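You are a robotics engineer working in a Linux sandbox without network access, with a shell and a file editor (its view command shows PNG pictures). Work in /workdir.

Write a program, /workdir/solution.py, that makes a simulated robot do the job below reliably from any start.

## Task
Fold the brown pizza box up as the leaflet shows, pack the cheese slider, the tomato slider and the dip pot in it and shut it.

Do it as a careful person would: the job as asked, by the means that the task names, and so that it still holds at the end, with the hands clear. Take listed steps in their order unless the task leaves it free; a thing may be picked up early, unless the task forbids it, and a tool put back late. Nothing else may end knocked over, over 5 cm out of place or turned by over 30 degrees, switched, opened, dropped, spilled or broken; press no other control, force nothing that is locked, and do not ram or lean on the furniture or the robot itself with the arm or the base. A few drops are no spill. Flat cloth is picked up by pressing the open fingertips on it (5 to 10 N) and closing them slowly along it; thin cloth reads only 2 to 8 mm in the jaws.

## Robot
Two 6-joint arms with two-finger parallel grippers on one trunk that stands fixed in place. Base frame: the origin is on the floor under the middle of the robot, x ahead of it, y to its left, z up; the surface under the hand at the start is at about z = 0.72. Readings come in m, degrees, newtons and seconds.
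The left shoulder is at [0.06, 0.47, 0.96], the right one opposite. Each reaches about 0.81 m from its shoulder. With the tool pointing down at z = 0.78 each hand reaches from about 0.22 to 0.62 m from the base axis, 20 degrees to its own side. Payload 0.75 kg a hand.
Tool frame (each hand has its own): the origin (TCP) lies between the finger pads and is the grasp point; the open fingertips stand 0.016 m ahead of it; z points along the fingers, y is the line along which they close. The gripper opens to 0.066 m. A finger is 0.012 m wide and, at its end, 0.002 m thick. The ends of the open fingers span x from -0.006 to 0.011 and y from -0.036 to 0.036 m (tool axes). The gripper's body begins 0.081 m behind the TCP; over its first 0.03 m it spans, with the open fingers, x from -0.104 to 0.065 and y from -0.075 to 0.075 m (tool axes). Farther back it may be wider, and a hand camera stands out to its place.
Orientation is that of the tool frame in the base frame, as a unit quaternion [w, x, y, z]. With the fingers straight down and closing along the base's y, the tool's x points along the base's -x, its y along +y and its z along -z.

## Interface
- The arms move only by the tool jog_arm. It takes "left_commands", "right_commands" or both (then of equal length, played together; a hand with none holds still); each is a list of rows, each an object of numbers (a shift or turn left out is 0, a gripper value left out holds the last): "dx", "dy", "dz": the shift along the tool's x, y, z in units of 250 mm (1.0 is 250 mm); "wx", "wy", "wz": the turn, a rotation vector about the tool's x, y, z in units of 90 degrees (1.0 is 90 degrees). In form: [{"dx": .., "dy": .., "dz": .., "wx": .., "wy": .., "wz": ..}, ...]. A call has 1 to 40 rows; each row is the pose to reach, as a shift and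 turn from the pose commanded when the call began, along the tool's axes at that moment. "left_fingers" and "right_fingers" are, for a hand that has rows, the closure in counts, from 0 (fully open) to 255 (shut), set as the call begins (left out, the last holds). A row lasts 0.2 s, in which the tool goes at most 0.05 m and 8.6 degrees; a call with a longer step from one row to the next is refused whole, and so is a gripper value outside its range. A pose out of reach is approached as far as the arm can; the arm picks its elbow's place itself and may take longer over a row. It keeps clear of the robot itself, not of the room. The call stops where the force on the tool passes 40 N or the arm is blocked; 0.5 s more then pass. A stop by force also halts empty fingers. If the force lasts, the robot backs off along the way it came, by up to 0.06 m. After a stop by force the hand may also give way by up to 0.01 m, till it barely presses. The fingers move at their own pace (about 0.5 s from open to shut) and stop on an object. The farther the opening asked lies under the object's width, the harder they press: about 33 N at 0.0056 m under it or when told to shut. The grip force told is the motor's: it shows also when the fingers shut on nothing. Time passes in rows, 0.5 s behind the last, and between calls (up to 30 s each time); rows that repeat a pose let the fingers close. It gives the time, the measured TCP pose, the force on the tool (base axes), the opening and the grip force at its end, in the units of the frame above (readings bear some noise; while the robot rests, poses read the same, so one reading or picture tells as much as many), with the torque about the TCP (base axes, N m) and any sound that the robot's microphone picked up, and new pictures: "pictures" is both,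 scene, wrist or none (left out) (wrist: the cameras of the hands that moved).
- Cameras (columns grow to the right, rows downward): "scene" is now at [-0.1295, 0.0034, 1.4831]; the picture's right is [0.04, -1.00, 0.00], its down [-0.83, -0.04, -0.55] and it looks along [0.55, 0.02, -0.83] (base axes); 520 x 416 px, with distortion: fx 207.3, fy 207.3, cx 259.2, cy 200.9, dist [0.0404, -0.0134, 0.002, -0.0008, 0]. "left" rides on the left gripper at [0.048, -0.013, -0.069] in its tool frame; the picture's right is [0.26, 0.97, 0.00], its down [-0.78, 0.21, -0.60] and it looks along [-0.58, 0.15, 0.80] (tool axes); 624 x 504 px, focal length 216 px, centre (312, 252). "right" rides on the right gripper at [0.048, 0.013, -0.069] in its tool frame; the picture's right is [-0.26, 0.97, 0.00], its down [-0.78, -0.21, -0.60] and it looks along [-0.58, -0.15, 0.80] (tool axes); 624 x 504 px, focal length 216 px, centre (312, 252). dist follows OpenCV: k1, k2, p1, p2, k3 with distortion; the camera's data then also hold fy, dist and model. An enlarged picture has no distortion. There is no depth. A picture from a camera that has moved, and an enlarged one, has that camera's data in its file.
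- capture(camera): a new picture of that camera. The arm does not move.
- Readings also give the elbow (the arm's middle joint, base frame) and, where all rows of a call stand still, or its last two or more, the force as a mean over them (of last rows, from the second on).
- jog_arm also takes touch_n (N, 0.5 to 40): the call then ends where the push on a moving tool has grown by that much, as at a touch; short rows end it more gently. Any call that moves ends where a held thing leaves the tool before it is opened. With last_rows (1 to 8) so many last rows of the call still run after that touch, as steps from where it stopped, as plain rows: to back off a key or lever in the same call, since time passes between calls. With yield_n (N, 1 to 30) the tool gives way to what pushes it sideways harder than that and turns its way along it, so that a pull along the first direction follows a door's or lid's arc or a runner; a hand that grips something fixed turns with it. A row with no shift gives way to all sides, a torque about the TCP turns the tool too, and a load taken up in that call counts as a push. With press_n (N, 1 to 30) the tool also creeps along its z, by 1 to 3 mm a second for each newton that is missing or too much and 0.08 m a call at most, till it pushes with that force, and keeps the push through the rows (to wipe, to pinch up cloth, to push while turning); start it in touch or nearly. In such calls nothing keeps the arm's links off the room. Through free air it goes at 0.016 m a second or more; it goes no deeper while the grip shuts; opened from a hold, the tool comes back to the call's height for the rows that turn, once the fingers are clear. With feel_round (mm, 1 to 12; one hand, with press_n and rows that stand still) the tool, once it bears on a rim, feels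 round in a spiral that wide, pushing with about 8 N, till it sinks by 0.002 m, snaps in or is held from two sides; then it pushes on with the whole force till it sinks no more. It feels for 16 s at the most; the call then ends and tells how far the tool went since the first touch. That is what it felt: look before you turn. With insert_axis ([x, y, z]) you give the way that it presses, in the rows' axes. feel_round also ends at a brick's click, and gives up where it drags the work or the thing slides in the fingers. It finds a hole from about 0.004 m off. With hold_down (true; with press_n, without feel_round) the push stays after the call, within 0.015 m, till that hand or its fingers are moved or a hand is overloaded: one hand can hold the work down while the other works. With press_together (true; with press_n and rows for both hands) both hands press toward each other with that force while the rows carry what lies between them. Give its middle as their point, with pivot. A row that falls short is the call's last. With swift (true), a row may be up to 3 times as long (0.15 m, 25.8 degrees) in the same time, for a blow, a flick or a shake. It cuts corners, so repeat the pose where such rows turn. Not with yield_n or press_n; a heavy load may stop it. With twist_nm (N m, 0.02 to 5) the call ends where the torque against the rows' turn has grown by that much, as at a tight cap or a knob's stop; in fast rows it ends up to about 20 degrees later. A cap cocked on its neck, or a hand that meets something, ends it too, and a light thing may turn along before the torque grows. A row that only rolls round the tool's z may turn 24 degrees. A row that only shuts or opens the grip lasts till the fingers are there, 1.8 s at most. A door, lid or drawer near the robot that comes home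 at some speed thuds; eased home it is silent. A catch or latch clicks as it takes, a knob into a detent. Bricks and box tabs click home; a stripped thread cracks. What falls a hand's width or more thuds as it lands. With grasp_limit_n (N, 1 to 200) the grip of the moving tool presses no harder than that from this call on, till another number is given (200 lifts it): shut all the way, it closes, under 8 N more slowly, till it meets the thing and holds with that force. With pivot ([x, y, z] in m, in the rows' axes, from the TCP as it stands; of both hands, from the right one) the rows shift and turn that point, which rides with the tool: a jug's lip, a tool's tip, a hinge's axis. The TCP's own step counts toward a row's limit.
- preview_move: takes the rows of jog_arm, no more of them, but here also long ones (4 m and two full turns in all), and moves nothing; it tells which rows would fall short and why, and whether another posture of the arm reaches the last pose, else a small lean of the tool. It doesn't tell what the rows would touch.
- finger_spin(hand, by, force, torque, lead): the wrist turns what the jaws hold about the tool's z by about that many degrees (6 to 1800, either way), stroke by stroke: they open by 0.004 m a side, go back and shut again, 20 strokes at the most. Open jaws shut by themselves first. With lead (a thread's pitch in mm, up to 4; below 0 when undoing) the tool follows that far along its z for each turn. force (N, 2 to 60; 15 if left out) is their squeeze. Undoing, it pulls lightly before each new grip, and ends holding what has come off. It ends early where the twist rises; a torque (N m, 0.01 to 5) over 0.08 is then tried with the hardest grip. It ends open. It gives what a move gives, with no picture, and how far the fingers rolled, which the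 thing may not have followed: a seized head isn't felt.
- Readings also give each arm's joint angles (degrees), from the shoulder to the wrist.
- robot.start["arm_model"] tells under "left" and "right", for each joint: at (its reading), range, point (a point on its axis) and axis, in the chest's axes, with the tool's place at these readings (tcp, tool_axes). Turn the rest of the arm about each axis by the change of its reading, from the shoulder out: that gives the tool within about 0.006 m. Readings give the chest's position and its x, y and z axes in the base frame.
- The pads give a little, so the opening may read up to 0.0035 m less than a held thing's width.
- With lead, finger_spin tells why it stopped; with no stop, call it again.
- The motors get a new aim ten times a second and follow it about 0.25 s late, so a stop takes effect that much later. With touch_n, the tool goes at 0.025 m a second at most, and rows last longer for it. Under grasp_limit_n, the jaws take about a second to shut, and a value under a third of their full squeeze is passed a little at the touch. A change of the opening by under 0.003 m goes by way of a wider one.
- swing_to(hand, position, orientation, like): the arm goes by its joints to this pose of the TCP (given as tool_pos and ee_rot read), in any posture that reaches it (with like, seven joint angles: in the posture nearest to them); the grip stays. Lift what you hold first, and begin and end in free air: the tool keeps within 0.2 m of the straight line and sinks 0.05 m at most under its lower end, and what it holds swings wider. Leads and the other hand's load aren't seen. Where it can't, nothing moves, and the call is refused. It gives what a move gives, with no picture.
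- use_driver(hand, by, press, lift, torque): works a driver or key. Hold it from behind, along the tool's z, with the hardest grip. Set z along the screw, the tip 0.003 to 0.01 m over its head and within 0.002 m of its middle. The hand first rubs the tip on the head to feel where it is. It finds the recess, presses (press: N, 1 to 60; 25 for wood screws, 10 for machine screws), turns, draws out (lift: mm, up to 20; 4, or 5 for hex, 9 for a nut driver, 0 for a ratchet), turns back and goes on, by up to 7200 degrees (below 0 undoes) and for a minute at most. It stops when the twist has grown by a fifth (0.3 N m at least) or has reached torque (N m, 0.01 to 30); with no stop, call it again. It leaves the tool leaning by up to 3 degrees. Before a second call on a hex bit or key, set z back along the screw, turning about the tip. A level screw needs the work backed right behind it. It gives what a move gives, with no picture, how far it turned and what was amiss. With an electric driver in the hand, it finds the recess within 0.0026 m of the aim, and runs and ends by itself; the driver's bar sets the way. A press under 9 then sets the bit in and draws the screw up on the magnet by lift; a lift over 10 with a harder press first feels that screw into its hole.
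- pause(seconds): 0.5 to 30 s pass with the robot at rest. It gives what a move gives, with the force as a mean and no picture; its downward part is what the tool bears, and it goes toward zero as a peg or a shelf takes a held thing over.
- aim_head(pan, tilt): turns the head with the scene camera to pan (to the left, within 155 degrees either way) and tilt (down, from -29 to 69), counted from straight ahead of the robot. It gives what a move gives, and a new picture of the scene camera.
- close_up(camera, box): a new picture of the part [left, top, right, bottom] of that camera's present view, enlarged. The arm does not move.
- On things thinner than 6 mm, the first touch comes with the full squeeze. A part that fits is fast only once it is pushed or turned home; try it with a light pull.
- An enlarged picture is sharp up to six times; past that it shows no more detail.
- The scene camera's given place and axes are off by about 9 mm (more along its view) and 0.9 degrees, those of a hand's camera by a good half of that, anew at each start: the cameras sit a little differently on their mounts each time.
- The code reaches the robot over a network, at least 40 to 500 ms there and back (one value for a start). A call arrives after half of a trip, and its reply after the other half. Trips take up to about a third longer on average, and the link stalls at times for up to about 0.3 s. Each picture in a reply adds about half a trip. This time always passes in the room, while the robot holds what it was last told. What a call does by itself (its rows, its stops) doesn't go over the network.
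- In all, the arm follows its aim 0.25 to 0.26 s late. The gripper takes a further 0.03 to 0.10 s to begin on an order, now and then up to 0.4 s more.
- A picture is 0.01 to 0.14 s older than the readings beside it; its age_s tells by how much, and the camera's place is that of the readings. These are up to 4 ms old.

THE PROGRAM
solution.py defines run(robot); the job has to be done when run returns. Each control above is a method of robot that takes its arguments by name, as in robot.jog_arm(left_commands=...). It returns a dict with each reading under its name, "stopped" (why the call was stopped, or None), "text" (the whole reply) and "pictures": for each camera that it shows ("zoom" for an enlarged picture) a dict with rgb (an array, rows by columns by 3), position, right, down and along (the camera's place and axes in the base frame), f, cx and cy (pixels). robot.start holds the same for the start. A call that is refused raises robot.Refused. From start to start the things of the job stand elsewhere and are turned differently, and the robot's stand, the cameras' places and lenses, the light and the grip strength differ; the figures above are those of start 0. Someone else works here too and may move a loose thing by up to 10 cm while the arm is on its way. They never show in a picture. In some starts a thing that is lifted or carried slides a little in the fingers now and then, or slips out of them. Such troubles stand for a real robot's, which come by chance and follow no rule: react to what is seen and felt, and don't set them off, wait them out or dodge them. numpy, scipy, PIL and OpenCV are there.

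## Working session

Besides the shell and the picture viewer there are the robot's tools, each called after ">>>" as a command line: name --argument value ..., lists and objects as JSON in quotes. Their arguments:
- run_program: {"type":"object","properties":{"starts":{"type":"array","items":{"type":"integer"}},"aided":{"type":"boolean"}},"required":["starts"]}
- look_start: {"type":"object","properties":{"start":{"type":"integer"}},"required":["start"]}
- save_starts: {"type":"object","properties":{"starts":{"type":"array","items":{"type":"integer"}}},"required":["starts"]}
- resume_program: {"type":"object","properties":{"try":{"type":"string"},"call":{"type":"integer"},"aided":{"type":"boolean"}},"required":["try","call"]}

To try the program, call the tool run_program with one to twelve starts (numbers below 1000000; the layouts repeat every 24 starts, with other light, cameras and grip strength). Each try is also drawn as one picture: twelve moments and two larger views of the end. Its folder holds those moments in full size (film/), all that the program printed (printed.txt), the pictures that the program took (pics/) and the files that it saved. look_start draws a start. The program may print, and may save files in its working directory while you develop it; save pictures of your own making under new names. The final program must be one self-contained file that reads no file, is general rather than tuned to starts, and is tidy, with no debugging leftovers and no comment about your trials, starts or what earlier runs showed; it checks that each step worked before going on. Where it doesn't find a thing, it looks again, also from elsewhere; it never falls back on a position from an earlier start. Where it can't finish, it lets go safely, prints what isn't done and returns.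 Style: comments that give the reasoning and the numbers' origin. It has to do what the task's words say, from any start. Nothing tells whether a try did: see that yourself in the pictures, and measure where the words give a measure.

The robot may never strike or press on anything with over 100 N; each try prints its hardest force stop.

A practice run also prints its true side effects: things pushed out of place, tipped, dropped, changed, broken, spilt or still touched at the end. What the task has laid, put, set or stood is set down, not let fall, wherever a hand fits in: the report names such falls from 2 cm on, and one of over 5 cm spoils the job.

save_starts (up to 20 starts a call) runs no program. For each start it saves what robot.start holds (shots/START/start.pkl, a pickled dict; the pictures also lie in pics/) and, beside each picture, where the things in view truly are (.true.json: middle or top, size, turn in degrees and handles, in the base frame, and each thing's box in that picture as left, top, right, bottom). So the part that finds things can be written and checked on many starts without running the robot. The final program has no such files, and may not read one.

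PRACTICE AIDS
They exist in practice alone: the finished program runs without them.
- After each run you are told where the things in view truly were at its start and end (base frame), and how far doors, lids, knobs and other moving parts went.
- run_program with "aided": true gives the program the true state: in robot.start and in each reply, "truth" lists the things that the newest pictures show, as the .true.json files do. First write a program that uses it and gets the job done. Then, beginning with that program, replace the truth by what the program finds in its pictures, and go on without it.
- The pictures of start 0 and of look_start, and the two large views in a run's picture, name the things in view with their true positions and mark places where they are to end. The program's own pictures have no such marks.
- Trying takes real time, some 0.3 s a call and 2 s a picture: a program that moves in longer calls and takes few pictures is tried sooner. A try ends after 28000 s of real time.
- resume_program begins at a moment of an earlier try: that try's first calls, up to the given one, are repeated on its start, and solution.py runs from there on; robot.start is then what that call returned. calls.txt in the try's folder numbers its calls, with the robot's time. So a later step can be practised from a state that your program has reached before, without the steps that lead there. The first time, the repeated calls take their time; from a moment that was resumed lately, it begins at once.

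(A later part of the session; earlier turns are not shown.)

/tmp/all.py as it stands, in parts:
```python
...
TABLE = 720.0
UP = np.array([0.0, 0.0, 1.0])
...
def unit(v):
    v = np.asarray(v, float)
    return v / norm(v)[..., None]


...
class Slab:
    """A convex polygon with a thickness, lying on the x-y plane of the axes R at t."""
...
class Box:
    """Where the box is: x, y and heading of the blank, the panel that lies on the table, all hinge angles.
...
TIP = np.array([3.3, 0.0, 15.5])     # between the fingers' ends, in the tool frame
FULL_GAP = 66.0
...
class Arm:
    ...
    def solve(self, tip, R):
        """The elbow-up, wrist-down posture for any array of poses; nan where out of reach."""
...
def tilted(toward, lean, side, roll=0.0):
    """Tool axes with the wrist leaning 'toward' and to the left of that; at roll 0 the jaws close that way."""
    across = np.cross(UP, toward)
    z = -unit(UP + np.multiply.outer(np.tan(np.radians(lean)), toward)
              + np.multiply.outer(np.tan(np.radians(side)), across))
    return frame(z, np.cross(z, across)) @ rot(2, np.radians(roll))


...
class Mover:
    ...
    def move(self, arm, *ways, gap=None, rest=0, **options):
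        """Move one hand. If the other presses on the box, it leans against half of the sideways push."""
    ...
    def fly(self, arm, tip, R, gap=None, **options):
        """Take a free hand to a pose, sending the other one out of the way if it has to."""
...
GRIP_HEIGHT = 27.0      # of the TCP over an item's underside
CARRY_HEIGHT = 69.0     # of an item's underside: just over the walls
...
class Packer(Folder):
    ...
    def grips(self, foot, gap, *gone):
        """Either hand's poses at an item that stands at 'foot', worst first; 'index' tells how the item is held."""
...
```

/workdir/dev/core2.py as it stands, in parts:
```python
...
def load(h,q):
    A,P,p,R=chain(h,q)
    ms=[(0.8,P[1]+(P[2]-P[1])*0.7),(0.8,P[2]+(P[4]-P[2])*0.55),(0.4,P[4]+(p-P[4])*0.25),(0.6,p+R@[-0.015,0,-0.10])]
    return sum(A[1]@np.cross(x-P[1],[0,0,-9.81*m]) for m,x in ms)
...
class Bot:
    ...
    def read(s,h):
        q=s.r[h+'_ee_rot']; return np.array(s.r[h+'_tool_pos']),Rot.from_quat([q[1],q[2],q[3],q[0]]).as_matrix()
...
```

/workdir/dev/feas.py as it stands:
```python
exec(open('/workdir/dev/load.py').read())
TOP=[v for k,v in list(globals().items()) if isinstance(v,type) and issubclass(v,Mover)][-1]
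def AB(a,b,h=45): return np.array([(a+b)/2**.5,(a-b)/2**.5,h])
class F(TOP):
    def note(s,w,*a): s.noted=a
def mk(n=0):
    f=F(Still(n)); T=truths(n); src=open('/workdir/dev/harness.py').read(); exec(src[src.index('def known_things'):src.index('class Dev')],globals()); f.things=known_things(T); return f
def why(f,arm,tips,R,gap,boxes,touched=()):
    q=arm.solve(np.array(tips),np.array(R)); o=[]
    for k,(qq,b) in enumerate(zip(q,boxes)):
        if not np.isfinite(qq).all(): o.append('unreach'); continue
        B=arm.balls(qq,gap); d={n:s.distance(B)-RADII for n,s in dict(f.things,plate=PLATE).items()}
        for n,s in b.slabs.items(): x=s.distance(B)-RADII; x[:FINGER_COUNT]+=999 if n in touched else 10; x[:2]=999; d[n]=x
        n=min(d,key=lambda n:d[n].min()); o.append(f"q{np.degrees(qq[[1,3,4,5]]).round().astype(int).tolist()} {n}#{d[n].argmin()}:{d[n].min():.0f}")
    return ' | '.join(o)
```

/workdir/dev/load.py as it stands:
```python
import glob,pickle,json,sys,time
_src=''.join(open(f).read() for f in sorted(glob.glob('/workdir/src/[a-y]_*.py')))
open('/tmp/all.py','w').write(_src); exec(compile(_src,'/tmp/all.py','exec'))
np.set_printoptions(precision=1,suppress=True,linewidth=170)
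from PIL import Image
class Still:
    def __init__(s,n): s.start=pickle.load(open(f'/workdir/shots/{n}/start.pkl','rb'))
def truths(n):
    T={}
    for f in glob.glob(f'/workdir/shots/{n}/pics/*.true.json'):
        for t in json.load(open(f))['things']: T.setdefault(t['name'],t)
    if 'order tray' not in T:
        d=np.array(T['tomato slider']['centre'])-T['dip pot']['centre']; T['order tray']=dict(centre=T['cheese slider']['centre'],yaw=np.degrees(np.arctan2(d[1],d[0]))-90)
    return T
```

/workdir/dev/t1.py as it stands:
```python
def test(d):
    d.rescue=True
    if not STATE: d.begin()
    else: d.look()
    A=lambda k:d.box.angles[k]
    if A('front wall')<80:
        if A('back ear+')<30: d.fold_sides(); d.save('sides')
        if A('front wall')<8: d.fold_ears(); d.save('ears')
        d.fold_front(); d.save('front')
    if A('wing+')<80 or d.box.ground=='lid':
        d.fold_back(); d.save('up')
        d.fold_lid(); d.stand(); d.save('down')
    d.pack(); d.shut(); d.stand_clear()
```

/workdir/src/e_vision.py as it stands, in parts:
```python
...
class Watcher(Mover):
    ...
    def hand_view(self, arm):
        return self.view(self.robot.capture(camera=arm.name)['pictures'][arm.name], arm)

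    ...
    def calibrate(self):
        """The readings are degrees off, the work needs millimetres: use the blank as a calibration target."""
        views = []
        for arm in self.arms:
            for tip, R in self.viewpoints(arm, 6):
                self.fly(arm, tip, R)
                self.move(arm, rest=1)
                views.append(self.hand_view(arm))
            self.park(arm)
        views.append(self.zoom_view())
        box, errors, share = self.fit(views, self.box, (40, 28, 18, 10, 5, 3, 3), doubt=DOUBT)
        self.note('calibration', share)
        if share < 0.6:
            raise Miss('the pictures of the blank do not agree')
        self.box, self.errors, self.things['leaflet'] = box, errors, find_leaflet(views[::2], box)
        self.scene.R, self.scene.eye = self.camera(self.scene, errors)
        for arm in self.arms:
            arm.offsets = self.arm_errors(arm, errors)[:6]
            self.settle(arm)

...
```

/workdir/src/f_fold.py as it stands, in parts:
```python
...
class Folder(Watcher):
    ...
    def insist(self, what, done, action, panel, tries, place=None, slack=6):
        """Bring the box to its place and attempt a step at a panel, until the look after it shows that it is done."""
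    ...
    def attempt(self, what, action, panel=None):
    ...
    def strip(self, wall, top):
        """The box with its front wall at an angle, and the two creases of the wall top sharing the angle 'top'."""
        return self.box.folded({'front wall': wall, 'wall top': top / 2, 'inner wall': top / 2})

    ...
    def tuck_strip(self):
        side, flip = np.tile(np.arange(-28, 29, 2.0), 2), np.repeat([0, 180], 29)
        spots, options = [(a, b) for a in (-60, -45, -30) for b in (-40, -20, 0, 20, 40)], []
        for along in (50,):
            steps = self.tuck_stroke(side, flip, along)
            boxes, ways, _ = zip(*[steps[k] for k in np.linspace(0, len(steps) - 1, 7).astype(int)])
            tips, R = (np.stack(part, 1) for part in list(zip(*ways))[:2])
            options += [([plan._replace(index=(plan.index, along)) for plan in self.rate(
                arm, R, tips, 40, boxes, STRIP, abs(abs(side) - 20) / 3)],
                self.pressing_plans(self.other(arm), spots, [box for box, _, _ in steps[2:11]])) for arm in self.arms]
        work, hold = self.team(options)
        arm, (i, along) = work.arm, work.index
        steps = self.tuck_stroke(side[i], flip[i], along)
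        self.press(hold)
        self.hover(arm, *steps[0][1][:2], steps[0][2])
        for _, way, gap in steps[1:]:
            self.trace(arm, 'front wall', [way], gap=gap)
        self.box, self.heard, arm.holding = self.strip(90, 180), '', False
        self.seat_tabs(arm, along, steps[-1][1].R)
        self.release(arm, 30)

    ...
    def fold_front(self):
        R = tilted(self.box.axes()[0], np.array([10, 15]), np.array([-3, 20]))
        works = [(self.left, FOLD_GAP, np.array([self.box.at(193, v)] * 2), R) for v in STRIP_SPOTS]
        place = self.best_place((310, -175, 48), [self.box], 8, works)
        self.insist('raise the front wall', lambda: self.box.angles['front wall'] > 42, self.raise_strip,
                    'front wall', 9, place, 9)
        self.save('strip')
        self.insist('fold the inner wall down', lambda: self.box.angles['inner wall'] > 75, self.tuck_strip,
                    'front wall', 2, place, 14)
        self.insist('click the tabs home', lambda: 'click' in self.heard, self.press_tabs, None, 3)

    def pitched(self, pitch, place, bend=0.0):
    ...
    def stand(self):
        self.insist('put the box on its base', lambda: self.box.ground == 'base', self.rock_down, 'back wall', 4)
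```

```bash
cd /workdir; cat > /tmp/p8.py <<'E'
exec(open('/workdir/dev/feas.py').read())
st=pickle.load(open('/workdir/runs/051_start8/state_cal.pkl','rb'))
f=mk(8); f.box=Box(*st['box']); f.things={k:Slab(*v) for k,v in st['things'].items()}
for a,d in zip(f.arms,st['arms']): a.__dict__.update(d)
print({k:v.t for k,v in f.things.items()}, np.degrees(f.left.offsets))
foot=f.things['dip pot'].t
print(len(f.grips(foot,FULL_GAP,'dip pot')))
del f.things['dip pot']
for lean in (25,30,35,40,45,49):
  for flip in (90,270):
    arm=f.left
    R=tilted(unit((arm.shoulder - foot) * [1, 1, 0]), lean, 0., flip)
    tips = np.array([foot, [*foot[:2], TABLE + CARRY_HEIGHT]]) + UP * GRIP_HEIGHT + (R @ TIP)
    print(lean,flip,why(f,arm,tips,[R,R],66,[f.box]*2), np.degrees(arm.solve(tips,R))[:,2])
E
OMP_NUM_THREADS=1 python3 /tmp/p8.py; cat runs/051_start8/log.txt | tail -12
```

```text
{'leaflet': array([ 561. , -509.5,  817.4]), 'dip pot': array([701. , 153.5, 723.5]), 'cheese slider': array([642.5,  95. , 723.5]), 'tomato slider': array([585. ,  30. , 723.5]), 'tray': array([640.8,  94.8, 720. ])} [ 0.7 -0.3 -0.3 -3.1 -1.8  1.1]
0
25 90 unreach | unreach [nan nan]
25 270 unreach | unreach [nan nan]
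30 90 unreach | unreach [nan nan]
30 270 unreach | unreach [nan nan]
35 90 q[77, 0, 44, 0] cheese slider#7:2 | q[69, 0, 49, 0] cheese slider#1:45 [24.  26.2]
35 270 q[77, 0, 44, 180] cheese slider#6:1 | q[69, 0, 49, 180] cheese slider#0:49 [24.  26.2]
40 90 q[71, 0, 31, 0] cheese slider#7:-0 | q[64, 0, 36, 0] cheese slider#1:45 [38.1 40.2]
40 270 q[71, 0, 31, 180] cheese slider#6:-1 | q[64, 0, 36, 180] cheese slider#0:50 [38.1 40.2]
45 90 q[68, 0, 21, 0] cheese slider#7:-2 | q[60, 0, 26, 0] cheese slider#1:46 [46.3 48.7]
45 270 q[68, 0, 21, 180] cheese slider#6:-3 | q[60, 0, 26, 180] cheese slider#0:51 [46.3 48.7]
49 90 q[67, 0, 13, 0] cheese slider#7:-4 | q[59, 0, 18, 0] cheese slider#1:46 [51.1 53.9]
49 270 q[67, 0, 13, 180] cheese slider#6:-4 | q[59, 0, 18, 180] cheese slider#2:51 [51.1 53.9]
45    L [0.94] [373 -167 23] b  | err [-2.1 -0.7  0.1] 
49    spot cheese slider [0 -4] [np.float64(0.81), np.float64(0.59), np.float64(0.62)]
52    spot tomato slider [0 -1] [np.float64(0.85), np.float64(0.71), np.float64(0.69)]
52 Traceback (most recent call last):
  File "solution.py", line 2136, in run
    try: test(d)
         ~~~~^^^
  File "solution.py", line 2143, in test
    plan=max(d.grips(d.things[name].t,FULL_GAP,name),key=lambda p:p.score)
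ValueError: max() iterable argument is empty

52 END t=114 cpu 13
```

```bash
cd /workdir; grep -h -i "click" runs/*/log.txt | cut -c1-160 | sort | uniq -c | sort -rn | head -20; ls runs | tail -30 | tr '\n' ' '
```

```text
      1 368 | heard: click, click
      1 273 | heard: click, click
034_start1 035_start1 036_start1 037_start1 037_start11 037_start20 038_start20 039_start20 040_start20 041_start20 042_start20 043_start20 044_start20 045_start20 046_start20 047_start20 048_start20 049_start20 051_start0 051_start10 051_start13 051_start17 051_start18 051_start19 051_start22 051_start23 051_start3 051_start7 051_start8 051_start9 
```

```bash
cd /workdir; grep -B22 -A4 "click" runs/*/log.txt | cut -c1-200 | sed 's/^runs\///'
```

```text
047_start20/log.txt-245   FW=89 WT=82 IW=84 S+=90 S-=90 l tip [83 48 17] err [-2 -2 4] ff [3 -0 3] F [-9 -11 -7] gap 18.6 grip 18.0
047_start20/log.txt-246   FW=90 WT=70 IW=104 S+=90 S-=90 l tip [88 48 17] err [2 -2 4] ff [6 -0 3] F [-10 -4 -8] gap 12.3 grip 13.2
047_start20/log.txt-247   FW=90 WT=70 IW=105 S+=90 S-=90 l tip [94 47 12] err [7 -3 3] ff [0 0 -2] F [-1 -2 2] gap 15.3 grip 0.6
047_start20/log.txt-248   FW=90 WT=70 IW=108 S+=90 S-=90 l tip [94 48 14] err [4 -2 1] ff [0 0 3] F [-6 -15 -10] gap 10.9 grip 10.2
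047_start20/log.txt-249   FW=90 WT=70 IW=109 S+=90 S-=90 l tip [94 49 14] err [3 -1 1] ff [0 0 3] F [-3 -7 -9] gap 10.5 grip 9.6
047_start20/log.txt-250   FW=90 WT=69 IW=109 S+=90 S-=90 l tip [94 49 14] err [3 -1 1] ff [3 -0 3] F [-7 -8 -7] gap 10.4 grip 7.0
047_start20/log.txt-251   FW=90 WT=70 IW=110 S+=90 S-=90 l tip [95 49 15] err [4 -1 2] ff [6 -0 3] F [-12 -9 -8] gap 9.8 grip 6.0
047_start20/log.txt-252   FW=90 WT=70 IW=109 S+=90 S-=90 l tip [95 48 10] err [7 -2 1] ff [0 0 -2] F [4 8 2] gap 12.0 grip 0.4
047_start20/log.txt-253   FW=90 WT=69 IW=109 S+=90 S-=90 l tip [95 49 12] err [4 -1 -1] ff [0 0 3] F [-6 -14 -9] gap 10.5 grip 7.8
047_start20/log.txt-254   FW=90 WT=69 IW=109 S+=90 S-=90 l tip [95 49 13] err [4 -1 -0] ff [0 0 3] F [-2 -5 -8] gap 10.4 grip 8.0
047_start20/log.txt-255   FW=90 WT=70 IW=110 S+=90 S-=90 l tip [95 49 13] err [5 -1 -0] ff [3 -0 3] F [-9 -11 -9] gap 9.7 grip 6.0
047_start20/log.txt-256   FW=90 WT=70 IW=110 S+=90 S-=90 l tip [96 50 13] err [5 -0 -0] ff [6 -0 3] F [-10 -2 -7] gap 9.8 grip 5.5
047_start20/log.txt-257   FW=90 WT=70 IW=109 S+=90 S-=90 l tip [96 48 10] err [8 -2 1] ff [0 0 -2] F [3 6 2] gap 12.5 grip 0.3
047_start20/log.txt-258   FW=90 WT=69 IW=109 S+=90 S-=90 l tip [95 49 13] err [4 -1 0] ff [0 0 3] F [-4 -12 -9] gap 10.5 grip 7.9
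047_start20/log.txt-259   FW=90 WT=69 IW=109 S+=90 S-=90 l tip [95 50 14] err [4 -0 1] ff [0 0 3] F [-1 -2 -8] gap 10.5 grip 8.4
047_start20/log.txt-260   FW=90 WT=69 IW=110 S+=90 S-=90 l tip [95 50 14] err [4 0 1] ff [3 -0 3] F [-5 -2 -8] gap 10.4 grip 8.2
047_start20/log.txt-261   FW=90 WT=70 IW=110 S+=90 S-=90 l tip [97 49 14] err [6 -1 1] ff [6 -0 3] F [-12 -8 -8] gap 9.8 grip 6.9
047_start20/log.txt-266    T look [ 325.1 -169.5   44.9]  BE+=86 BE-=87 FE+=90 FE-=90 FW=90 IW=109 S+=90 S-=90 WT=70
047_start20/log.txt-266 STATE front t=569
047_start20/log.txt-266 hold 27 right
047_start20/log.txt-271   pinch r tip [90 7 20] err [2 -1 1] ff [0 0 0] F [-2 -1 5] gap 8.4 grip 23.0
047_start20/log.txt-272   BW=4 L=2 BE+=86 S+=89 S-=89 FW=90 IW=102 r tip [127 5 42] err [-1 0 0] ff [0 0 0] F [-0 -0 -3] gap 8.4 grip 22.6
047_start20/log.txt:273 | heard: click, click
047_start20/log.txt-273   BW=11 L=8 BE+=86 S+=89 S-=89 FW=90 IW=101 r tip [193 -2 86] err [-1 0 -1] ff [0 0 0] F [-1 1 -3] gap 8.5 grip 23.0
047_start20/log.txt-274   BW=20 L=12 BE+=86 S+=89 S-=89 FW=90 IW=101 r tip [228 -6 125] err [-1 1 -1] ff [0 0 0] F [8 -1 -2] gap 9.1 grip 22.7
047_start20/log.txt-275   BW=36 L=10 BE+=86 S+=89 S-=89 FW=90 IW=101 r tip [222 -10 156] err [1 -0 -0] ff [0 0 0] F [6 -1 -2] gap 9.2 grip 23.0
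047_start20/log.txt-276   BW=56 L=6 BE+=87 S+=89 S-=89 FW=90 IW=101 r tip [183 -10 176] err [2 0 0] ff [0 0 0] F [5 -1 -2] gap 9.2 grip 22.6
--
049_start20/log.txt-308   lift r tip [-332 -39 34] err [9 -2 4] ff [9 -0 -3] F [-1 1 -4] gap 40.5 grip 0.0
049_start20/log.txt-308 miss fold the flap the edge slipped off the finger
049_start20/log.txt-312    T look [494.3 -16.5  45.8]  BE+=90 BE-=90 BW=34 FW=90 IW=102 L=-1 S+=89 S-=89 WT=77 W+=1 W-=95
049_start20/log.txt-312 team 55 apart 48: r 20 at [-355 -32] z [19 26] | l 5 at [-200 -12] z [-22 -68]
049_start20/log.txt-319   lift r tip [-342 -36 27] err [-1 0 -1] ff [9 0 -3] F [-13 -1 -2] gap 42.7 grip 5.4
049_start20/log.txt-324   flap r tip [-343 -32 18] err [-2 0 -3] ff [5 0 -1] F [-9 -3 -2] gap 42.6 grip 5.3
049_start20/log.txt-325   flap r tip [-287 -31 41] err [2 1 0] ff [5 -0 -2] F [-7 0 4] gap 41.0 grip 1.6
049_start20/log.txt-331    T look [494.1 -16.6  46. ]  BE+=90 BE-=90 BW=33 F=71 FW=90 IW=102 L=-1 S+=89 S-=89 WT=77 W+=1 W-=95
049_start20/log.txt-331 STATE flap t=730
049_start20/log.txt-331 hold 29 right
049_start20/log.txt-336   pinch r tip [45 4 125] err [2 -4 2] ff [0 0 0] F [-1 1 1] gap 8.7 grip 15.8
049_start20/log.txt-342    T look [517.9 -20.5  38.1]  BE+=90 BE-=90 BW=34 FW=90 IW=101 L=-1 S+=89 S-=89 WT=78 W+=1 W-=95
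049_start20/log.txt-342 team 78 apart 30: l 21 at [-216 125] z [-23 -32] | r 27 at [-236 -28] z [13 27]
049_start20/log.txt-349   lift l tip [-209 116 19] err [2 6 -11] ff [0 -9 -3] F [-2 7 -7] gap 41.7 grip 4.0
049_start20/log.txt-350   lift l tip [-203 111 32] err [8 1 -8] ff [0 -9 -3] F [0 4 -5] gap 41.4 grip 3.3
049_start20/log.txt-355   wing+ l tip [-216 114 15] err [0 4 -7] ff [0 -6 -1] F [-1 11 -2] gap 41.9 grip 4.7
049_start20/log.txt-356   wing+ l tip [-216 50 28] err [0 -0 -2] ff [0 -5 -6] F [-0 10 5] gap 40.5 grip 0.9
049_start20/log.txt-362    T look [518.8 -20.9  38. ]  BE+=90 BE-=90 BW=34 F=71 FW=90 IW=101 L=-1 S+=89 S-=89 WT=78 W+=86 W-=95
049_start20/log.txt-362 STATE wing+ t=800
049_start20/log.txt-362 down [(array([518.8, -20.9,  38. ]), 31), (array([502.7, -28.8,  41. ]), 31), (array([478.6, -40.7,  45.5]), 23), (array([448. , -56.8,  51.9]), 15), (array([415.1, -92. ,
049_start20/log.txt-362 hold 27 right
049_start20/log.txt-367   pinch r tip [54 4 112] err [3 -1 -1] ff [0 0 0] F [3 0 1] gap 8.4 grip 23.1
049_start20/log.txt:368 | heard: click, click
049_start20/log.txt-374    T look [ 362.  -111.7   70. ]  BE+=90 BE-=90 BW=34 FE+=90 FW=90 IW=99 L=-1 S+=89 S-=89 WT=80 W-=95
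049_start20/log.txt-374    item dip pot [530.7 -22.6 724. ] local [141 -128 4] {'tilt': 0, 'foot_top_z': [0.724, 0.752]}
049_start20/log.txt-374 STATE down t=824
049_start20/log.txt-374 worth 149
```

```bash
cd /workdir; python3 - <<'E'
import re
p='src/e_vision.py'; s=open(p).read()
s=s.replace("""                self.fly(arm, tip, R)
                self.move(arm, rest=1)
                views.append(self.hand_view(arm))
""","""                try:
                    self.fly(arm, tip, R)
                except Miss as miss:
                    print(f'Looking from where the hand is: {miss}')
                self.move(arm, rest=1)
                views.append(self.hand_view(arm))
""")
open(p,'w').write(s)
p='src/f_fold.py'; s=open(p).read()
s=s.replace("""        self.box, self.heard, arm.holding = self.strip(90, 180), '', False
""","""        self.box = self.strip(90, 180)
""")
s=s.replace("""        self.insist('click the tabs home', lambda: 'click' in self.heard, self.press_tabs, None, 3)
""","""        self.click_tabs()

    def click_tabs(self):
        for _ in range(2):
            if self.heard.count('click') < 2:
                self.attempt('click the tabs home', self.press_tabs)
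""")
s=s.replace("""self.rock_down, 'back wall', 4)
""","""self.rock_down, 'back wall', 4)
        self.click_tabs()
""")
open(p,'w').write(s)
E
python3 dev/mk.py dev/t1.py; N=200 OMP_NUM_THREADS=1 timeout 400 python3 dev/crash.py 8 | tail -25 | cut -c1-170
```

```text
425   placed l tip [-39 -8 14] err [5 -4 -0] ff [0 0 0] F [-1 1 -0] gap 2.0 grip 0.1
432    L [0.9] [360.6 -99.2  68.6] b FW=90 WT=90 BW=36 F=62 S+=85 FE+=87 BE+=87 W+=92 S-=85 FE-=87 BE-=87 W-=92
432 STATE tomato t=956
432 worth 126
432 carry dip pot left 17 -5 lean 42.0 slot [18. 50. 30.]
437   grasp l tip [369 -223 17] err [0 0 -0] ff [0 0 0] F [-1 1 -0] gap 66.0 grip 0.1
438   shut l tip [369 -223 17] err [0 0 -0] ff [0 0 0] F [-1 1 -0] gap 2.0 grip 0.1
442   placed l tip [22 38 15] err [5 -4 -0] ff [0 0 0] F [-1 1 -0] gap 2.0 grip 0.1
449    L [0.9] [360.6 -99.2  68.6] b FW=90 WT=90 BW=36 F=62 S+=85 FE+=87 BE+=87 W+=92 S-=85 FE-=87 BE-=87 W-=92
449 STATE dip t=985
449 team 73 apart 39: r 27 at [-240 -0] z [-17 6] | l 16 at [90 86] z [-10 -61]
458   ('back wall', 'lid', 'flap', 'wing+', 'wing-') r tip [66 2 148] err [0 2 -4] ff [1 -0 -1] F [0 -0 -1] gap 66.0 grip 0.1
459   ('back wall', 'lid', 'flap', 'wing+', 'wing-') r tip [55 -2 122] err [-6 -2 -8] ff [1 -0 -1] F [0 -0 -1] gap 66.0 grip 0.1
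460   ('back wall', 'lid', 'flap', 'wing+', 'wing-') r tip [45 -4 103] err [-8 -4 -9] ff [-0 -0 -1] F [0 -0 -1] gap 66.0 grip 0.1
461   ('back wall', 'lid', 'flap', 'wing+', 'wing-') r tip [41 -1 97] err [-7 -1 -6] ff [-2 0 -1] F [0 -0 -1] gap 62.1 grip 0.1
462   ('back wall', 'lid', 'flap', 'wing+', 'wing-') r tip [34 -3 93] err [-10 -3 -6] ff [-4 -0 -1] F [0 -0 -1] gap 57.1 grip 0.1
463   ('back wall', 'lid', 'flap', 'wing+', 'wing-') r tip [31 -3 90] err [-12 -3 -6] ff [-5 -0 -1] F [0 -0 -1] gap 52.1 grip 0.1
464   ('back wall', 'lid', 'flap', 'wing+', 'wing-') r tip [36 -2 77] err [-11 -2 -10] ff [-6 -0 -1] F [0 -0 -1] gap 52.9 grip 0.1
465   ('back wall', 'lid', 'flap', 'wing+', 'wing-') r tip [40 -10 81] err [-10 -10 3] ff [-6 -0 -1] F [0 -0 -1] gap 53.9 grip 0.1
466   ('back wall', 'lid', 'flap', 'wing+', 'wing-') r tip [47 -3 84] err [-3 -3 6] ff [0 0 -1] F [0 -0 -1] gap 66.0 grip 0.1
468   ('back wall', 'lid', 'flap', 'wing+', 'wing-') r tip [48 -2 42] err [-12 -2 -16] ff [0 0 -10] F [0 -0 -1] gap 66.0 grip 0.1
470   ('back wall', 'lid', 'flap', 'wing+', 'wing-') r tip [60 -6 121] err [0 -6 11] ff [0 0 0] F [0 -0 -1] gap 66.0 grip 0.1
475    L [0.9] [360.6 -99.2  68.6] b FW=90 WT=90 BW=90 L=90 F=90 S+=85 FE+=87 BE+=87 W+=92 S-=85 FE-=87 BE-=87 W-=92
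477 END t=1066 cpu 60
```

>>> run_program --starts '[48,49,50,51,52,54,55,56,60,62,65,69]' --aided true

```text
start 48: the program ran to its end; ended at 2075 s after 938 calls; force stops 3, the hardest at 40 N; side effects: none; picture: runs/052_start48/film.png
truly, at the start (base frame, m): brown pizza box middle [0.306, -0.246, 0.721], turned 142.0 degrees; cheese slider middle [0.562, -0.011, 0.745], turned 36.0 degrees; brown pizza box inside top [0.305, -0.247, 0.723], turned 142.0 degrees; tomato slider middle [0.51, 0.059, 0.745], turned 76.0 degrees; dip pot middle [0.615, -0.082, 0.738], turned 36.0 degrees; brown pizza box left side middle [0.404, -0.322, 0.721], turned to 0.0 degrees (shut 90.0, open 0.0); brown pizza box right front ear middle [0.282, -0.076, 0.721], turned to -0.0 degrees (shut 90.0, open 0.0); brown pizza box inner wall middle [0.418, -0.104, 0.721], turned to -0.0 degrees (shut 90.0, open 0.0); brown pizza box front wall middle [0.38, -0.152, 0.721], turned to -0.0 degrees (shut 90.0, open 0.0); brown pizza box left front ear middle [0.476, -0.23, 0.721], turned to -0.0 degrees (shut 90.0, open 0.0); brown pizza box wall top middle [0.399, -0.128, 0.721], turned to -0.0 degrees (shut 90.0, open 0.0); brown pizza box back wall middle [0.232, -0.339, 0.721], turned to -0.0 degrees (shut 90.0, open 0.0); brown pizza box left back ear middle [0.331, -0.415, 0.721], turned to 0.0 degrees (shut 90.0, open 0.0); order tray middle [0.562, -0.011, 0.724], turned 36.0 degrees; brown pizza box right side middle [0.209, -0.169, 0.721], turned to 0.0 degrees (shut 90.0, open 0.0); pizza box leaflet middle [0.441, -0.536, 0.853], turned -138.0 degrees
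truly, at the end (base frame, m): brown pizza box middle [0.491, -0.036, 0.748], turned 134.0 degrees; brown pizza box inside top [0.49, -0.037, 0.749], turned 134.0 degrees; tomato slider middle [0.511, 0.064, 0.745], turned 78.0 degrees; dip pot middle [0.615, -0.082, 0.738], turned 36.0 degrees; brown pizza box left lid wing middle [0.392, -0.259, 0.77], turned to 88.9 degrees (shut 90.0, open 0.0); brown pizza box right side middle [0.418, 0.029, 0.775], turned to 88.7 degrees (shut 90.0, open 0.0); brown pizza box left side middle [0.553, -0.112, 0.775], turned to 86.8 degrees (shut 90.0, open 0.0); brown pizza box left back ear middle [0.472, -0.149, 0.75], turned to 89.9 degrees (shut 90.0, open 0.0); yellow t-shirt middle [0.674, -0.29, 0.762], its own corners (two of the hem, then the upper outer ends) [[0.614, -0.362, 0.723], [0.669, -0.269, 0.722], [0.709, -0.438, 0.732], [0.584, -0.296, 0.721]], the middle of its top edge [0.775, -0.235, 0.724], 12% lying open; brown pizza box right front ear middle [0.498, 0.065, 0.801], turned to 92.3 degrees (shut 90.0, open 0.0); brown pizza box right back ear middle [0.377, -0.051, 0.749], turned to 89.8 degrees (shut 90.0, open 0.0); brown pizza box inner wall middle [0.553, 0.024, 0.829], turned to 65.0 degrees (shut 90.0, open 0.0); brown pizza box left front ear middle [0.593, -0.033, 0.802], turned to 92.2 degrees (shut 90.0, open 0.0); brown pizza box lid middle [0.328, -0.193, 0.748], turned to -2.5 degrees (shut 90.0, open 0.0); brown pizza box right lid wing middle [0.265, -0.127, 0.77], turned to 93.7 degrees (shut 90.0, open 0.0); brown pizza box back wall middle [0.409, -0.115, 0.727], turned to 29.6 degrees (shut 90.0, open 0.0)
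truly, parts that move: brown pizza box left side turns from 90 (shut) to 0 (open) degrees: 0 at the start, 0 to 145.3 on the way, 86.8 at the end; brown pizza box right front ear turns from 90 (shut) to 0 (open) degrees: -0 at the start, -33.8 to 155.5 on the way, 92.3 at the end; brown pizza box inner wall turns from 90 (shut) to 0 (open) degrees: -0 at the start, -0 to 110.4 on the way, 65 at the end; brown pizza box front wall turns from 90 (shut) to 0 (open) degrees: -0 at the start, -2.1 to 90.7 on the way, 41.7 at the end; brown pizza box left front ear turns from 90 (shut) to 0 (open) degrees: -0 at the start, -25 to 156.1 on the way, 92.2 at the end; brown pizza box wall top turns from 90 (shut) to 0 (open) degrees: -0 at the start, -0.4 to 97.4 on the way, 56.2 at the end; brown pizza box back wall turns from 90 (shut) to 0 (open) degrees: -0 at the start, -0.7 to 90.5 on the way, 29.6 at the end; brown pizza box left back ear turns from 90 (shut) to 0 (open) degrees: 0 at the start, -25 to 156.3 on the way, 89.9 at the end
Trouble on the way to fold the wing-: the edge slipped off the finger
Trouble on the way to fold the wing-: the edge slipped off the finger
Trouble on the way to fold the wing-: the edge slipped off the finger
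Trouble on the way to fold the wing-: the edge slipped off the finger
Trouble on the way to fold the flap: the edge slipped off the finger
Trouble on the way to fold the flap: the edge slipped off the finger
Trouble on the way to fold the flap: the edge slipped off the finger
Trouble on the way to fold the flap: the edge slipped off the finger
Trouble on the way to fold the flap: the edge slipped off the finger
Trouble on the way to fold the flap: the box has been moved
Trouble on the way to fold the flap: the edge slipped off the finger
Trouble on the way to slide the box: stopped in row 7 (left hand): the force on the tool passed its limit at 40 N (the readings are from after the stop); the commanded pose is now the measured one
Trouble on the way to slide the box: stopped in row 6 (left hand): the force on the tool passed its limit at 40 N (the readings are from after the stop); the commanded pose is now the measured one
Trouble on the way to slide the box: stopped in row 6 (left hand): the force on the tool passed its limit at 40 N (the readings are from after the stop); the commanded pose is now the measured one
Trouble on the way to slide the box: the box has been moved
Trouble on the way to fold the wing+: the edge slipped off the finger
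Trouble on the way to fold the wing+: the box has been moved
Trouble on the way to put the box on its base: the jaws shut on nothing
Trouble on the way to click the tabs home: the box has been moved

start 49: the program ran to its end; ended at 1883 s after 933 calls; force stops 1, the hardest at 40 N; side effects: none; picture: runs/052_start49/film.png
truly, at the start (base frame, m): brown pizza box middle [0.288, -0.219, 0.721], turned 149.0 degrees; cheese slider middle [0.539, 0.097, 0.745], turned 143.0 degrees; brown pizza box inside top [0.287, -0.221, 0.723], turned 149.0 degrees; tomato slider middle [0.487, 0.027, 0.745], turned -177.0 degrees; dip pot middle [0.592, 0.168, 0.738], turned 143.0 degrees; brown pizza box front wall middle [0.35, -0.118, 0.721], turned to -0.0 degrees (shut 90.0, open 0.0); brown pizza box left side middle [0.394, -0.284, 0.721], turned to 0.0 degrees (shut 90.0, open 0.0); brown pizza box left front ear middle [0.455, -0.184, 0.721], turned to -0.0 degrees (shut 90.0, open 0.0); brown pizza box wall top middle [0.366, -0.091, 0.721], turned to -0.0 degrees (shut 90.0, open 0.0); brown pizza box inner wall middle [0.382, -0.065, 0.721], turned to -0.0 degrees (shut 90.0, open 0.0); brown pizza box back wall middle [0.226, -0.321, 0.721], turned to -0.0 degrees (shut 90.0, open 0.0); brown pizza box left back ear middle [0.333, -0.384, 0.721], turned to 0.0 degrees (shut 90.0, open 0.0); brown pizza box right side middle [0.182, -0.155, 0.721], turned to 0.0 degrees (shut 90.0, open 0.0); brown pizza box right front ear middle [0.243, -0.055, 0.721], turned to -0.0 degrees (shut 90.0, open 0.0); order tray middle [0.539, 0.097, 0.724], turned 143.0 degrees; pizza box leaflet middle [0.407, -0.51, 0.853], turned -131.0 degrees
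truly, at the end (base frame, m): brown pizza box middle [0.378, -0.118, 0.721], turned 159.0 degrees; brown pizza box inside top [0.378, -0.12, 0.723], turned 159.0 degrees; pizza box leaflet middle [0.411, -0.514, 0.853], turned -131.0 degrees; brown pizza box back wall middle [0.345, -0.205, 0.749], turned to 87.7 degrees (shut 90.0, open 0.0); brown pizza box lid middle [0.376, -0.125, 0.779], turned to 90.5 degrees (shut 90.0, open 0.0); brown pizza box left lid wing middle [0.463, -0.154, 0.758], turned to 90.6 degrees (shut 90.0, open 0.0); brown pizza box right lid wing middle [0.292, -0.088, 0.758], turned to 91.6 degrees (shut 90.0, open 0.0); brown pizza box left side middle [0.469, -0.153, 0.749], turned to 89.1 degrees (shut 90.0, open 0.0); brown pizza box right side middle [0.288, -0.084, 0.749], turned to 89.1 degrees (shut 90.0, open 0.0)
truly, parts that move: brown pizza box front wall turns from 90 (shut) to 0 (open) degrees: -0 at the start, -0.2 to 90.5 on the way, 39.3 at the end; brown pizza box left side turns from 90 (shut) to 0 (open) degrees: 0 at the start, -0.1 to 145.3 on the way, 89.1 at the end; brown pizza box left front ear turns from 90 (shut) to 0 (open) degrees: -0 at the start, -20.8 to 154.3 on the way, 85.2 at the end; brown pizza box wall top turns from 90 (shut) to 0 (open) degrees: -0 at the start, -0.5 to 97.4 on the way, 56.4 at the end; brown pizza box inner wall turns from 90 (shut) to 0 (open) degrees: -0 at the start, -0 to 109.8 on the way, 63.8 at the end; brown pizza box back wall turns from 90 (shut) to 0 (open) degrees: -0 at the start, -0.5 to 90.5 on the way, 87.7 at the end; brown pizza box left back ear turns from 90 (shut) to 0 (open) degrees: 0 at the start, -21.1 to 156.3 on the way, 90.5 at the end; brown pizza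 box right side turns from 90 (shut) to 0 (open) degrees: 0 at the start, 0 to 146.6 on the way, 89.1 at the end
both hands
Trouble on the way to slide the box: there is no room for both hands
Trouble on the way to fold the flap: the edge slipped off the finger
Trouble on the way to slide the box: there is no room for both hands
Trouble on the way to slide the box: there is no room for both hands
Trouble on the way to slide the box: there is no room for both hands
Trouble on the way to slide the box: there is no room for both hands
Trouble on the way to fold the flap: the edge slipped off the finger
Trouble on the way to slide the box: there is no room for both hands
Trouble on the way to slide the box: there is no room for both hands
Trouble on the way to slide the box: there is no room for both hands
Trouble on the way to slide the box: there is no room for both hands
Trouble on the way to fold the flap: the edge slipped off the finger
Trouble on the way to slide the box: there is no room for both hands
Trouble on the way to slide the box: there is no room for both hands
Trouble on the way to slide the box: there is no room for both hands
Trouble on the way to slide the box: there is no room for both hands
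Trouble on the way to fold the flap: the edge slipped off the finger
Trouble on the way to slide the box: there is no room for both hands
Trouble on the way to slide the box: there is no room for both hands
Trouble on the way to slide the box: there is no room for both hands
Trouble on the way to slide the box: there is no room for both hands
Trouble on the way to fold the flap: the edge slipped off the finger
Trouble on the way to slide the box: there is no room for both hands
Trouble on the way to slide the box: there is no room for both hands
Trouble on the way to slide the box: there is no room for both hands
Trouble on the way to slide the box: there is no room for both hands
Trouble on the way to fold the flap: the edge slipped off the finger
Trouble on the way to slide the box: there is no room for both hands
Trouble on the way to slide the box: there is no room for both hands
Trouble on the way to slide the box: there is no room for both hands
Trouble on the way to slide the box: there is no room for both hands
Trouble on the way to fold the wing+: the edge slipped off the finger
Trouble on the way to fold the wing+: the edge slipped off the finger
Trouble on the way to put the box on its base: the jaws shut on nothing
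Trouble on the way to put the box on its base: the jaws shut on nothing
Trouble on the way to click the tabs home: the box has been moved

start 50: the program ran to its end; ended at 2109 s after 1057 calls; force stops 0; side effects: none; picture: runs/052_start50/film.png
truly, at the start (base frame, m): brown pizza box middle [0.398, -0.127, 0.721], turned 135.0 degrees; cheese slider middle [0.595, 0.161, 0.745], turned 39.0 degrees; brown pizza box inside top [0.397, -0.129, 0.723], turned 135.0 degrees; tomato slider middle [0.54, 0.229, 0.745], turned 79.0 degrees; dip pot middle [0.651, 0.093, 0.738], turned 39.0 degrees; brown pizza box back wall middle [0.314, -0.212, 0.721], turned to -0.0 degrees (shut 90.0, open 0.0); brown pizza box right back ear middle [0.227, -0.123, 0.721], turned to 0.0 degrees (shut 90.0, open 0.0); brown pizza box right side middle [0.31, -0.04, 0.721], turned to 0.0 degrees (shut 90.0, open 0.0); order tray middle [0.595, 0.161, 0.724], turned 39.0 degrees; brown pizza box right front ear middle [0.393, 0.044, 0.721], turned to -0.0 degrees (shut 90.0, open 0.0); brown pizza box lid middle [0.234, -0.293, 0.721], turned to 0.0 degrees (shut 90.0, open 0.0); brown pizza box left back ear middle [0.403, -0.298, 0.721], turned to 0.0 degrees (shut 90.0, open 0.0); brown pizza box left side middle [0.486, -0.215, 0.721], turned to 0.0 degrees (shut 90.0, open 0.0); brown pizza box right lid wing middle [0.15, -0.215, 0.721], turned to 0.0 degrees (shut 90.0, open 0.0); brown pizza box front wall middle [0.482, -0.043, 0.721], turned to -0.0 degrees (shut 90.0, open 0.0); brown pizza box wall top middle [0.504, -0.021, 0.721], turned to -0.0 degrees (shut 90.0, open 0.0)
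truly, at the end (base frame, m): brown pizza box middle [0.497, -0.022, 0.768], turned 132.0 degrees; cheese slider middle [0.595, 0.161, 0.745], turned 39.0 degrees; brown pizza box inside top [0.495, -0.024, 0.768], turned 132.0 degrees; tomato slider middle [0.54, 0.229, 0.745], turned 79.0 degrees; dip pot middle [0.651, 0.093, 0.738], turned 39.0 degrees; brown pizza box right front ear middle [0.498, 0.07, 0.838], turned to 88.1 degrees (shut 90.0, open 0.0); brown pizza box inner wall middle [0.538, 0.015, 0.865], turned to 62.6 degrees (shut 90.0, open 0.0); brown pizza box wall top middle [0.559, 0.033, 0.871], turned to 52.8 degrees (shut 90.0, open 0.0); brown pizza box right side middle [0.422, 0.041, 0.792], turned to 87.9 degrees (shut 90.0, open 0.0); brown pizza box front wall middle [0.558, 0.033, 0.842], turned to 52.5 degrees (shut 90.0, open 0.0); pizza box leaflet middle [0.51, -0.447, 0.853], turned -139.0 degrees; brown pizza box left lid wing middle [0.39, -0.24, 0.743], turned to 89.3 degrees (shut 90.0, open 0.0); brown pizza box left front ear middle [0.589, -0.032, 0.838], turned to 87.8 degrees (shut 90.0, open 0.0); brown pizza box left side middle [0.551, -0.105, 0.792], turned to 87.0 degrees (shut 90.0, open 0.0); brown pizza box left back ear middle [0.475, -0.134, 0.748], turned to 89.9 degrees (shut 90.0, open 0.0); brown pizza box right back ear middle [0.384, -0.031, 0.748], turned to 89.9 degrees (shut 90.0, open 0.0)
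truly, parts that move: brown pizza box back wall turns from 90 (shut) to 0 (open) degrees: -0 at the start, -0.2 to 90.5 on the way, 31.1 at the end; brown pizza box right back ear turns from 90 (shut) to 0 (open) degrees: 0 at the start, -32.4 to 155.1 on the way, 89.9 at the end; brown pizza box right side turns from 90 (shut) to 0 (open) degrees: 0 at the start, -0.1 to 147.9 on the way, 87.9 at the end; brown pizza box right front ear turns from 90 (shut) to 0 (open) degrees: -0 at the start, -32.5 to 155.3 on the way, 88.1 at the end; brown pizza box lid turns from 90 (shut) to 0 (open) degrees: 0 at the start, -0.9 to 3.1 on the way, -0.9 at the end; brown pizza box left back ear turns from 90 (shut) to 0 (open) degrees: 0 at the start, -27.9 to 154.9 on the way, 89.9 at the end; brown pizza box left side turns from 90 (shut) to 0 (open) degrees: 0 at the start, 0 to 146.3 on the way, 87 at the end; brown pizza box right lid wing turns from 90 (shut) to 0 (open) degrees: 0 at the start, 0 to 1 on the way, 0.9 at the end
Trouble on the way to fold the side-: the edge slipped off the finger
Trouble on the way to fold the side+: the edge slipped off the finger
Trouble on the way to slide the box: the left arm cannot follow its path
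Trouble on the way to fold the wing-: the edge slipped off the finger
Trouble on the way to fold the wing-: the edge slipped off the finger
Trouble on the way to fold the wing-: the edge slipped off the finger
Trouble on the way to fold the wing-: the edge slipped off the finger
Trouble on the way to fold the wing-: the edge slipped off the finger
Trouble on the way to fold the wing-: the edge slipped off the finger
Trouble on the way to fold the wing-: the edge slipped off the finger
Trouble on the way to fold the wing-: the edge slipped off the finger

start 51: the program ran to its end; ended at 1377 s after 546 calls; force stops 1, the hardest at 40 N; side effects: none; picture: runs/052_start51/film.png
truly, at the start (base frame, m): brown pizza box middle [0.334, -0.15, 0.721], turned 110.0 degrees; cheese slider middle [0.598, 0.176, 0.745], turned 77.0 degrees; brown pizza box inside top [0.332, -0.151, 0.723], turned 110.0 degrees; tomato slider middle [0.513, 0.196, 0.745], turned 117.0 degrees; dip pot middle [0.684, 0.155, 0.738], turned 77.0 degrees; order tray middle [0.598, 0.176, 0.724], turned 77.0 degrees; brown pizza box right front ear middle [0.403, 0.006, 0.721], turned to -0.0 degrees (shut 90.0, open 0.0); brown pizza box back wall middle [0.222, -0.191, 0.721], turned to -0.0 degrees (shut 90.0, open 0.0); brown pizza box right side middle [0.292, -0.034, 0.721], turned to 0.0 degrees (shut 90.0, open 0.0); brown pizza box front wall middle [0.446, -0.11, 0.721], turned to -0.0 degrees (shut 90.0, open 0.0); brown pizza box left side middle [0.376, -0.267, 0.721], turned to 0.0 degrees (shut 90.0, open 0.0); brown pizza box right back ear middle [0.181, -0.073, 0.721], turned to 0.0 degrees (shut 90.0, open 0.0); brown pizza box wall top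 middle [0.475, -0.1, 0.721], turned to -0.0 degrees (shut 90.0, open 0.0); brown pizza box left back ear middle [0.265, -0.307, 0.721], turned to 0.0 degrees (shut 90.0, open 0.0); brown pizza box left front ear middle [0.486, -0.228, 0.721], turned to -0.0 degrees (shut 90.0, open 0.0); brown pizza box inner wall middle [0.504, -0.09, 0.721], turned to -0.0 degrees (shut 90.0, open 0.0)
truly, at the end (base frame, m): brown pizza box middle [0.489, -0.029, 0.767], turned 133.0 degrees; cheese slider middle [0.598, 0.176, 0.745], turned 77.0 degrees; brown pizza box inside top [0.487, -0.03, 0.768], turned 133.0 degrees; tomato slider middle [0.513, 0.196, 0.745], turned 117.0 degrees; dip pot middle [0.684, 0.155, 0.738], turned 77.0 degrees; brown pizza box right side middle [0.413, 0.033, 0.791], turned to 88.7 degrees (shut 90.0, open 0.0); brown pizza box left lid wing middle [0.388, -0.25, 0.743], turned to 89.8 degrees (shut 90.0, open 0.0); brown pizza box right lid wing middle [0.247, -0.099, 0.722], turned to 0.9 degrees (shut 90.0, open 0.0); brown pizza box right back ear middle [0.377, -0.041, 0.748], turned to 89.9 degrees (shut 90.0, open 0.0); brown pizza box lid flap middle [0.248, -0.255, 0.722], turned to 0.6 degrees (shut 90.0, open 0.0); brown pizza box lid middle [0.328, -0.18, 0.722], turned to -0.9 degrees (shut 90.0, open 0.0); pizza box leaflet middle [0.508, -0.47, 0.853], turned -134.0 degrees; brown pizza box right front ear middle [0.489, 0.063, 0.836], turned to 89.5 degrees (shut 90.0, open 0.0); brown pizza box left back ear middle [0.47, -0.141, 0.748], turned to 89.9 degrees (shut 90.0, open 0.0); brown pizza box inner wall middle [0.53, 0.009, 0.864], turned to 62.4 degrees (shut 90.0, open 0.0); brown pizza box back wall middle [0.411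, -0.102, 0.722], turned to 30.6 degrees (shut 90.0, open 0.0)
truly, parts that move: brown pizza box right front ear turns from 90 (shut) to 0 (open) degrees: -0 at the start, -37 to 154.9 on the way, 89.5 at the end; brown pizza box back wall turns from 90 (shut) to 0 (open) degrees: -0 at the start, -0.7 to 90.3 on the way, 30.6 at the end; brown pizza box right side turns from 90 (shut) to 0 (open) degrees: 0 at the start, -0.1 to 149 on the way, 88.7 at the end; brown pizza box front wall turns from 90 (shut) to 0 (open) degrees: -0 at the start, -1.2 to 90.5 on the way, 52.8 at the end; brown pizza box left side turns from 90 (shut) to 0 (open) degrees: 0 at the start, 0 to 146.3 on the way, 87.1 at the end; brown pizza box right back ear turns from 90 (shut) to 0 (open) degrees: 0 at the start, -37 to 156.3 on the way, 89.9 at the end; brown pizza box wall top turns from 90 (shut) to 0 (open) degrees: -0 at the start, -0.7 to 97.4 on the way, 52.5 at the end; brown pizza box left back ear turns from 90 (shut) to 0 (open) degrees: 0 at the start, -27.8 to 155.7 on the way, 89.9 at the end
Trouble on the way to slide the box: the left hand fell short
Trouble on the way to fold the side+: the edge slipped off the finger
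Trouble on the way to fold the wing-: the edge slipped off the finger
Trouble on the way to fold the wing-: the edge slipped off the finger
Trouble on the way to fold the flap: the edge slipped off the finger
Trouble on the way to fold the flap: the edge slipped off the finger
Trouble on the way to fold the flap: the edge slipped off the finger
Trouble on the way to fold the flap: the left hand fell short
Trouble on the way to fold the flap: the edge slipped off the finger
Trouble on the way to fold the flap: the edge slipped off the finger
Trouble on the way to fold the flap: stopped in row 9 (right hand): the force on the tool passed its limit at 40 N (the readings are from after the stop); the commanded pose is now the measured one
Trouble on the way to fold the flap: the edge slipped off the finger
Trouble on the way to fold the flap: the edge slipped off the finger
Trouble on the way to fold the flap: the edge slipped off the finger

start 52: the program ran to its end; ended at 2234 s after 1064 calls; force stops 0; side effects: none; picture: runs/052_start52/film.png
truly, at the start (base frame, m): brown pizza box middle [0.33, -0.225, 0.721], turned 102.0 degrees; cheese slider middle [0.595, 0.088, 0.745], turned 141.0 degrees; brown pizza box inside top [0.328, -0.225, 0.723], turned 102.0 degrees; tomato slider middle [0.54, 0.02, 0.745], turned -179.0 degrees; dip pot middle [0.65, 0.157, 0.738], turned 141.0 degrees; brown pizza box front wall middle [0.446, -0.2, 0.721], turned to -0.0 degrees (shut 90.0, open 0.0); brown pizza box left front ear middle [0.471, -0.321, 0.721], turned to -0.0 degrees (shut 90.0, open 0.0); brown pizza box left side middle [0.356, -0.346, 0.721], turned to -0.0 degrees (shut 90.0, open 0.0); brown pizza box right front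 ear middle [0.418, -0.079, 0.721], turned to -0.0 degrees (shut 90.0, open 0.0); brown pizza box wall top middle [0.476, -0.193, 0.721], turned to -0.0 degrees (shut 90.0, open 0.0); brown pizza box right side middle [0.303, -0.104, 0.721], turned to 0.0 degrees (shut 90.0, open 0.0); brown pizza box inner wall middle [0.506, -0.186, 0.721], turned to -0.0 degrees (shut 90.0, open 0.0); pizza box leaflet middle [0.494, -0.499, 0.853], turned -140.0 degrees; brown pizza box back wall middle [0.213, -0.25, 0.721], turned to -0.0 degrees (shut 90.0, open 0.0); brown pizza box left back ear middle [0.241, -0.371, 0.721], turned to 0.0 degrees (shut 90.0, open 0.0); order tray middle [0.595, 0.088, 0.724], turned 141.0 degrees
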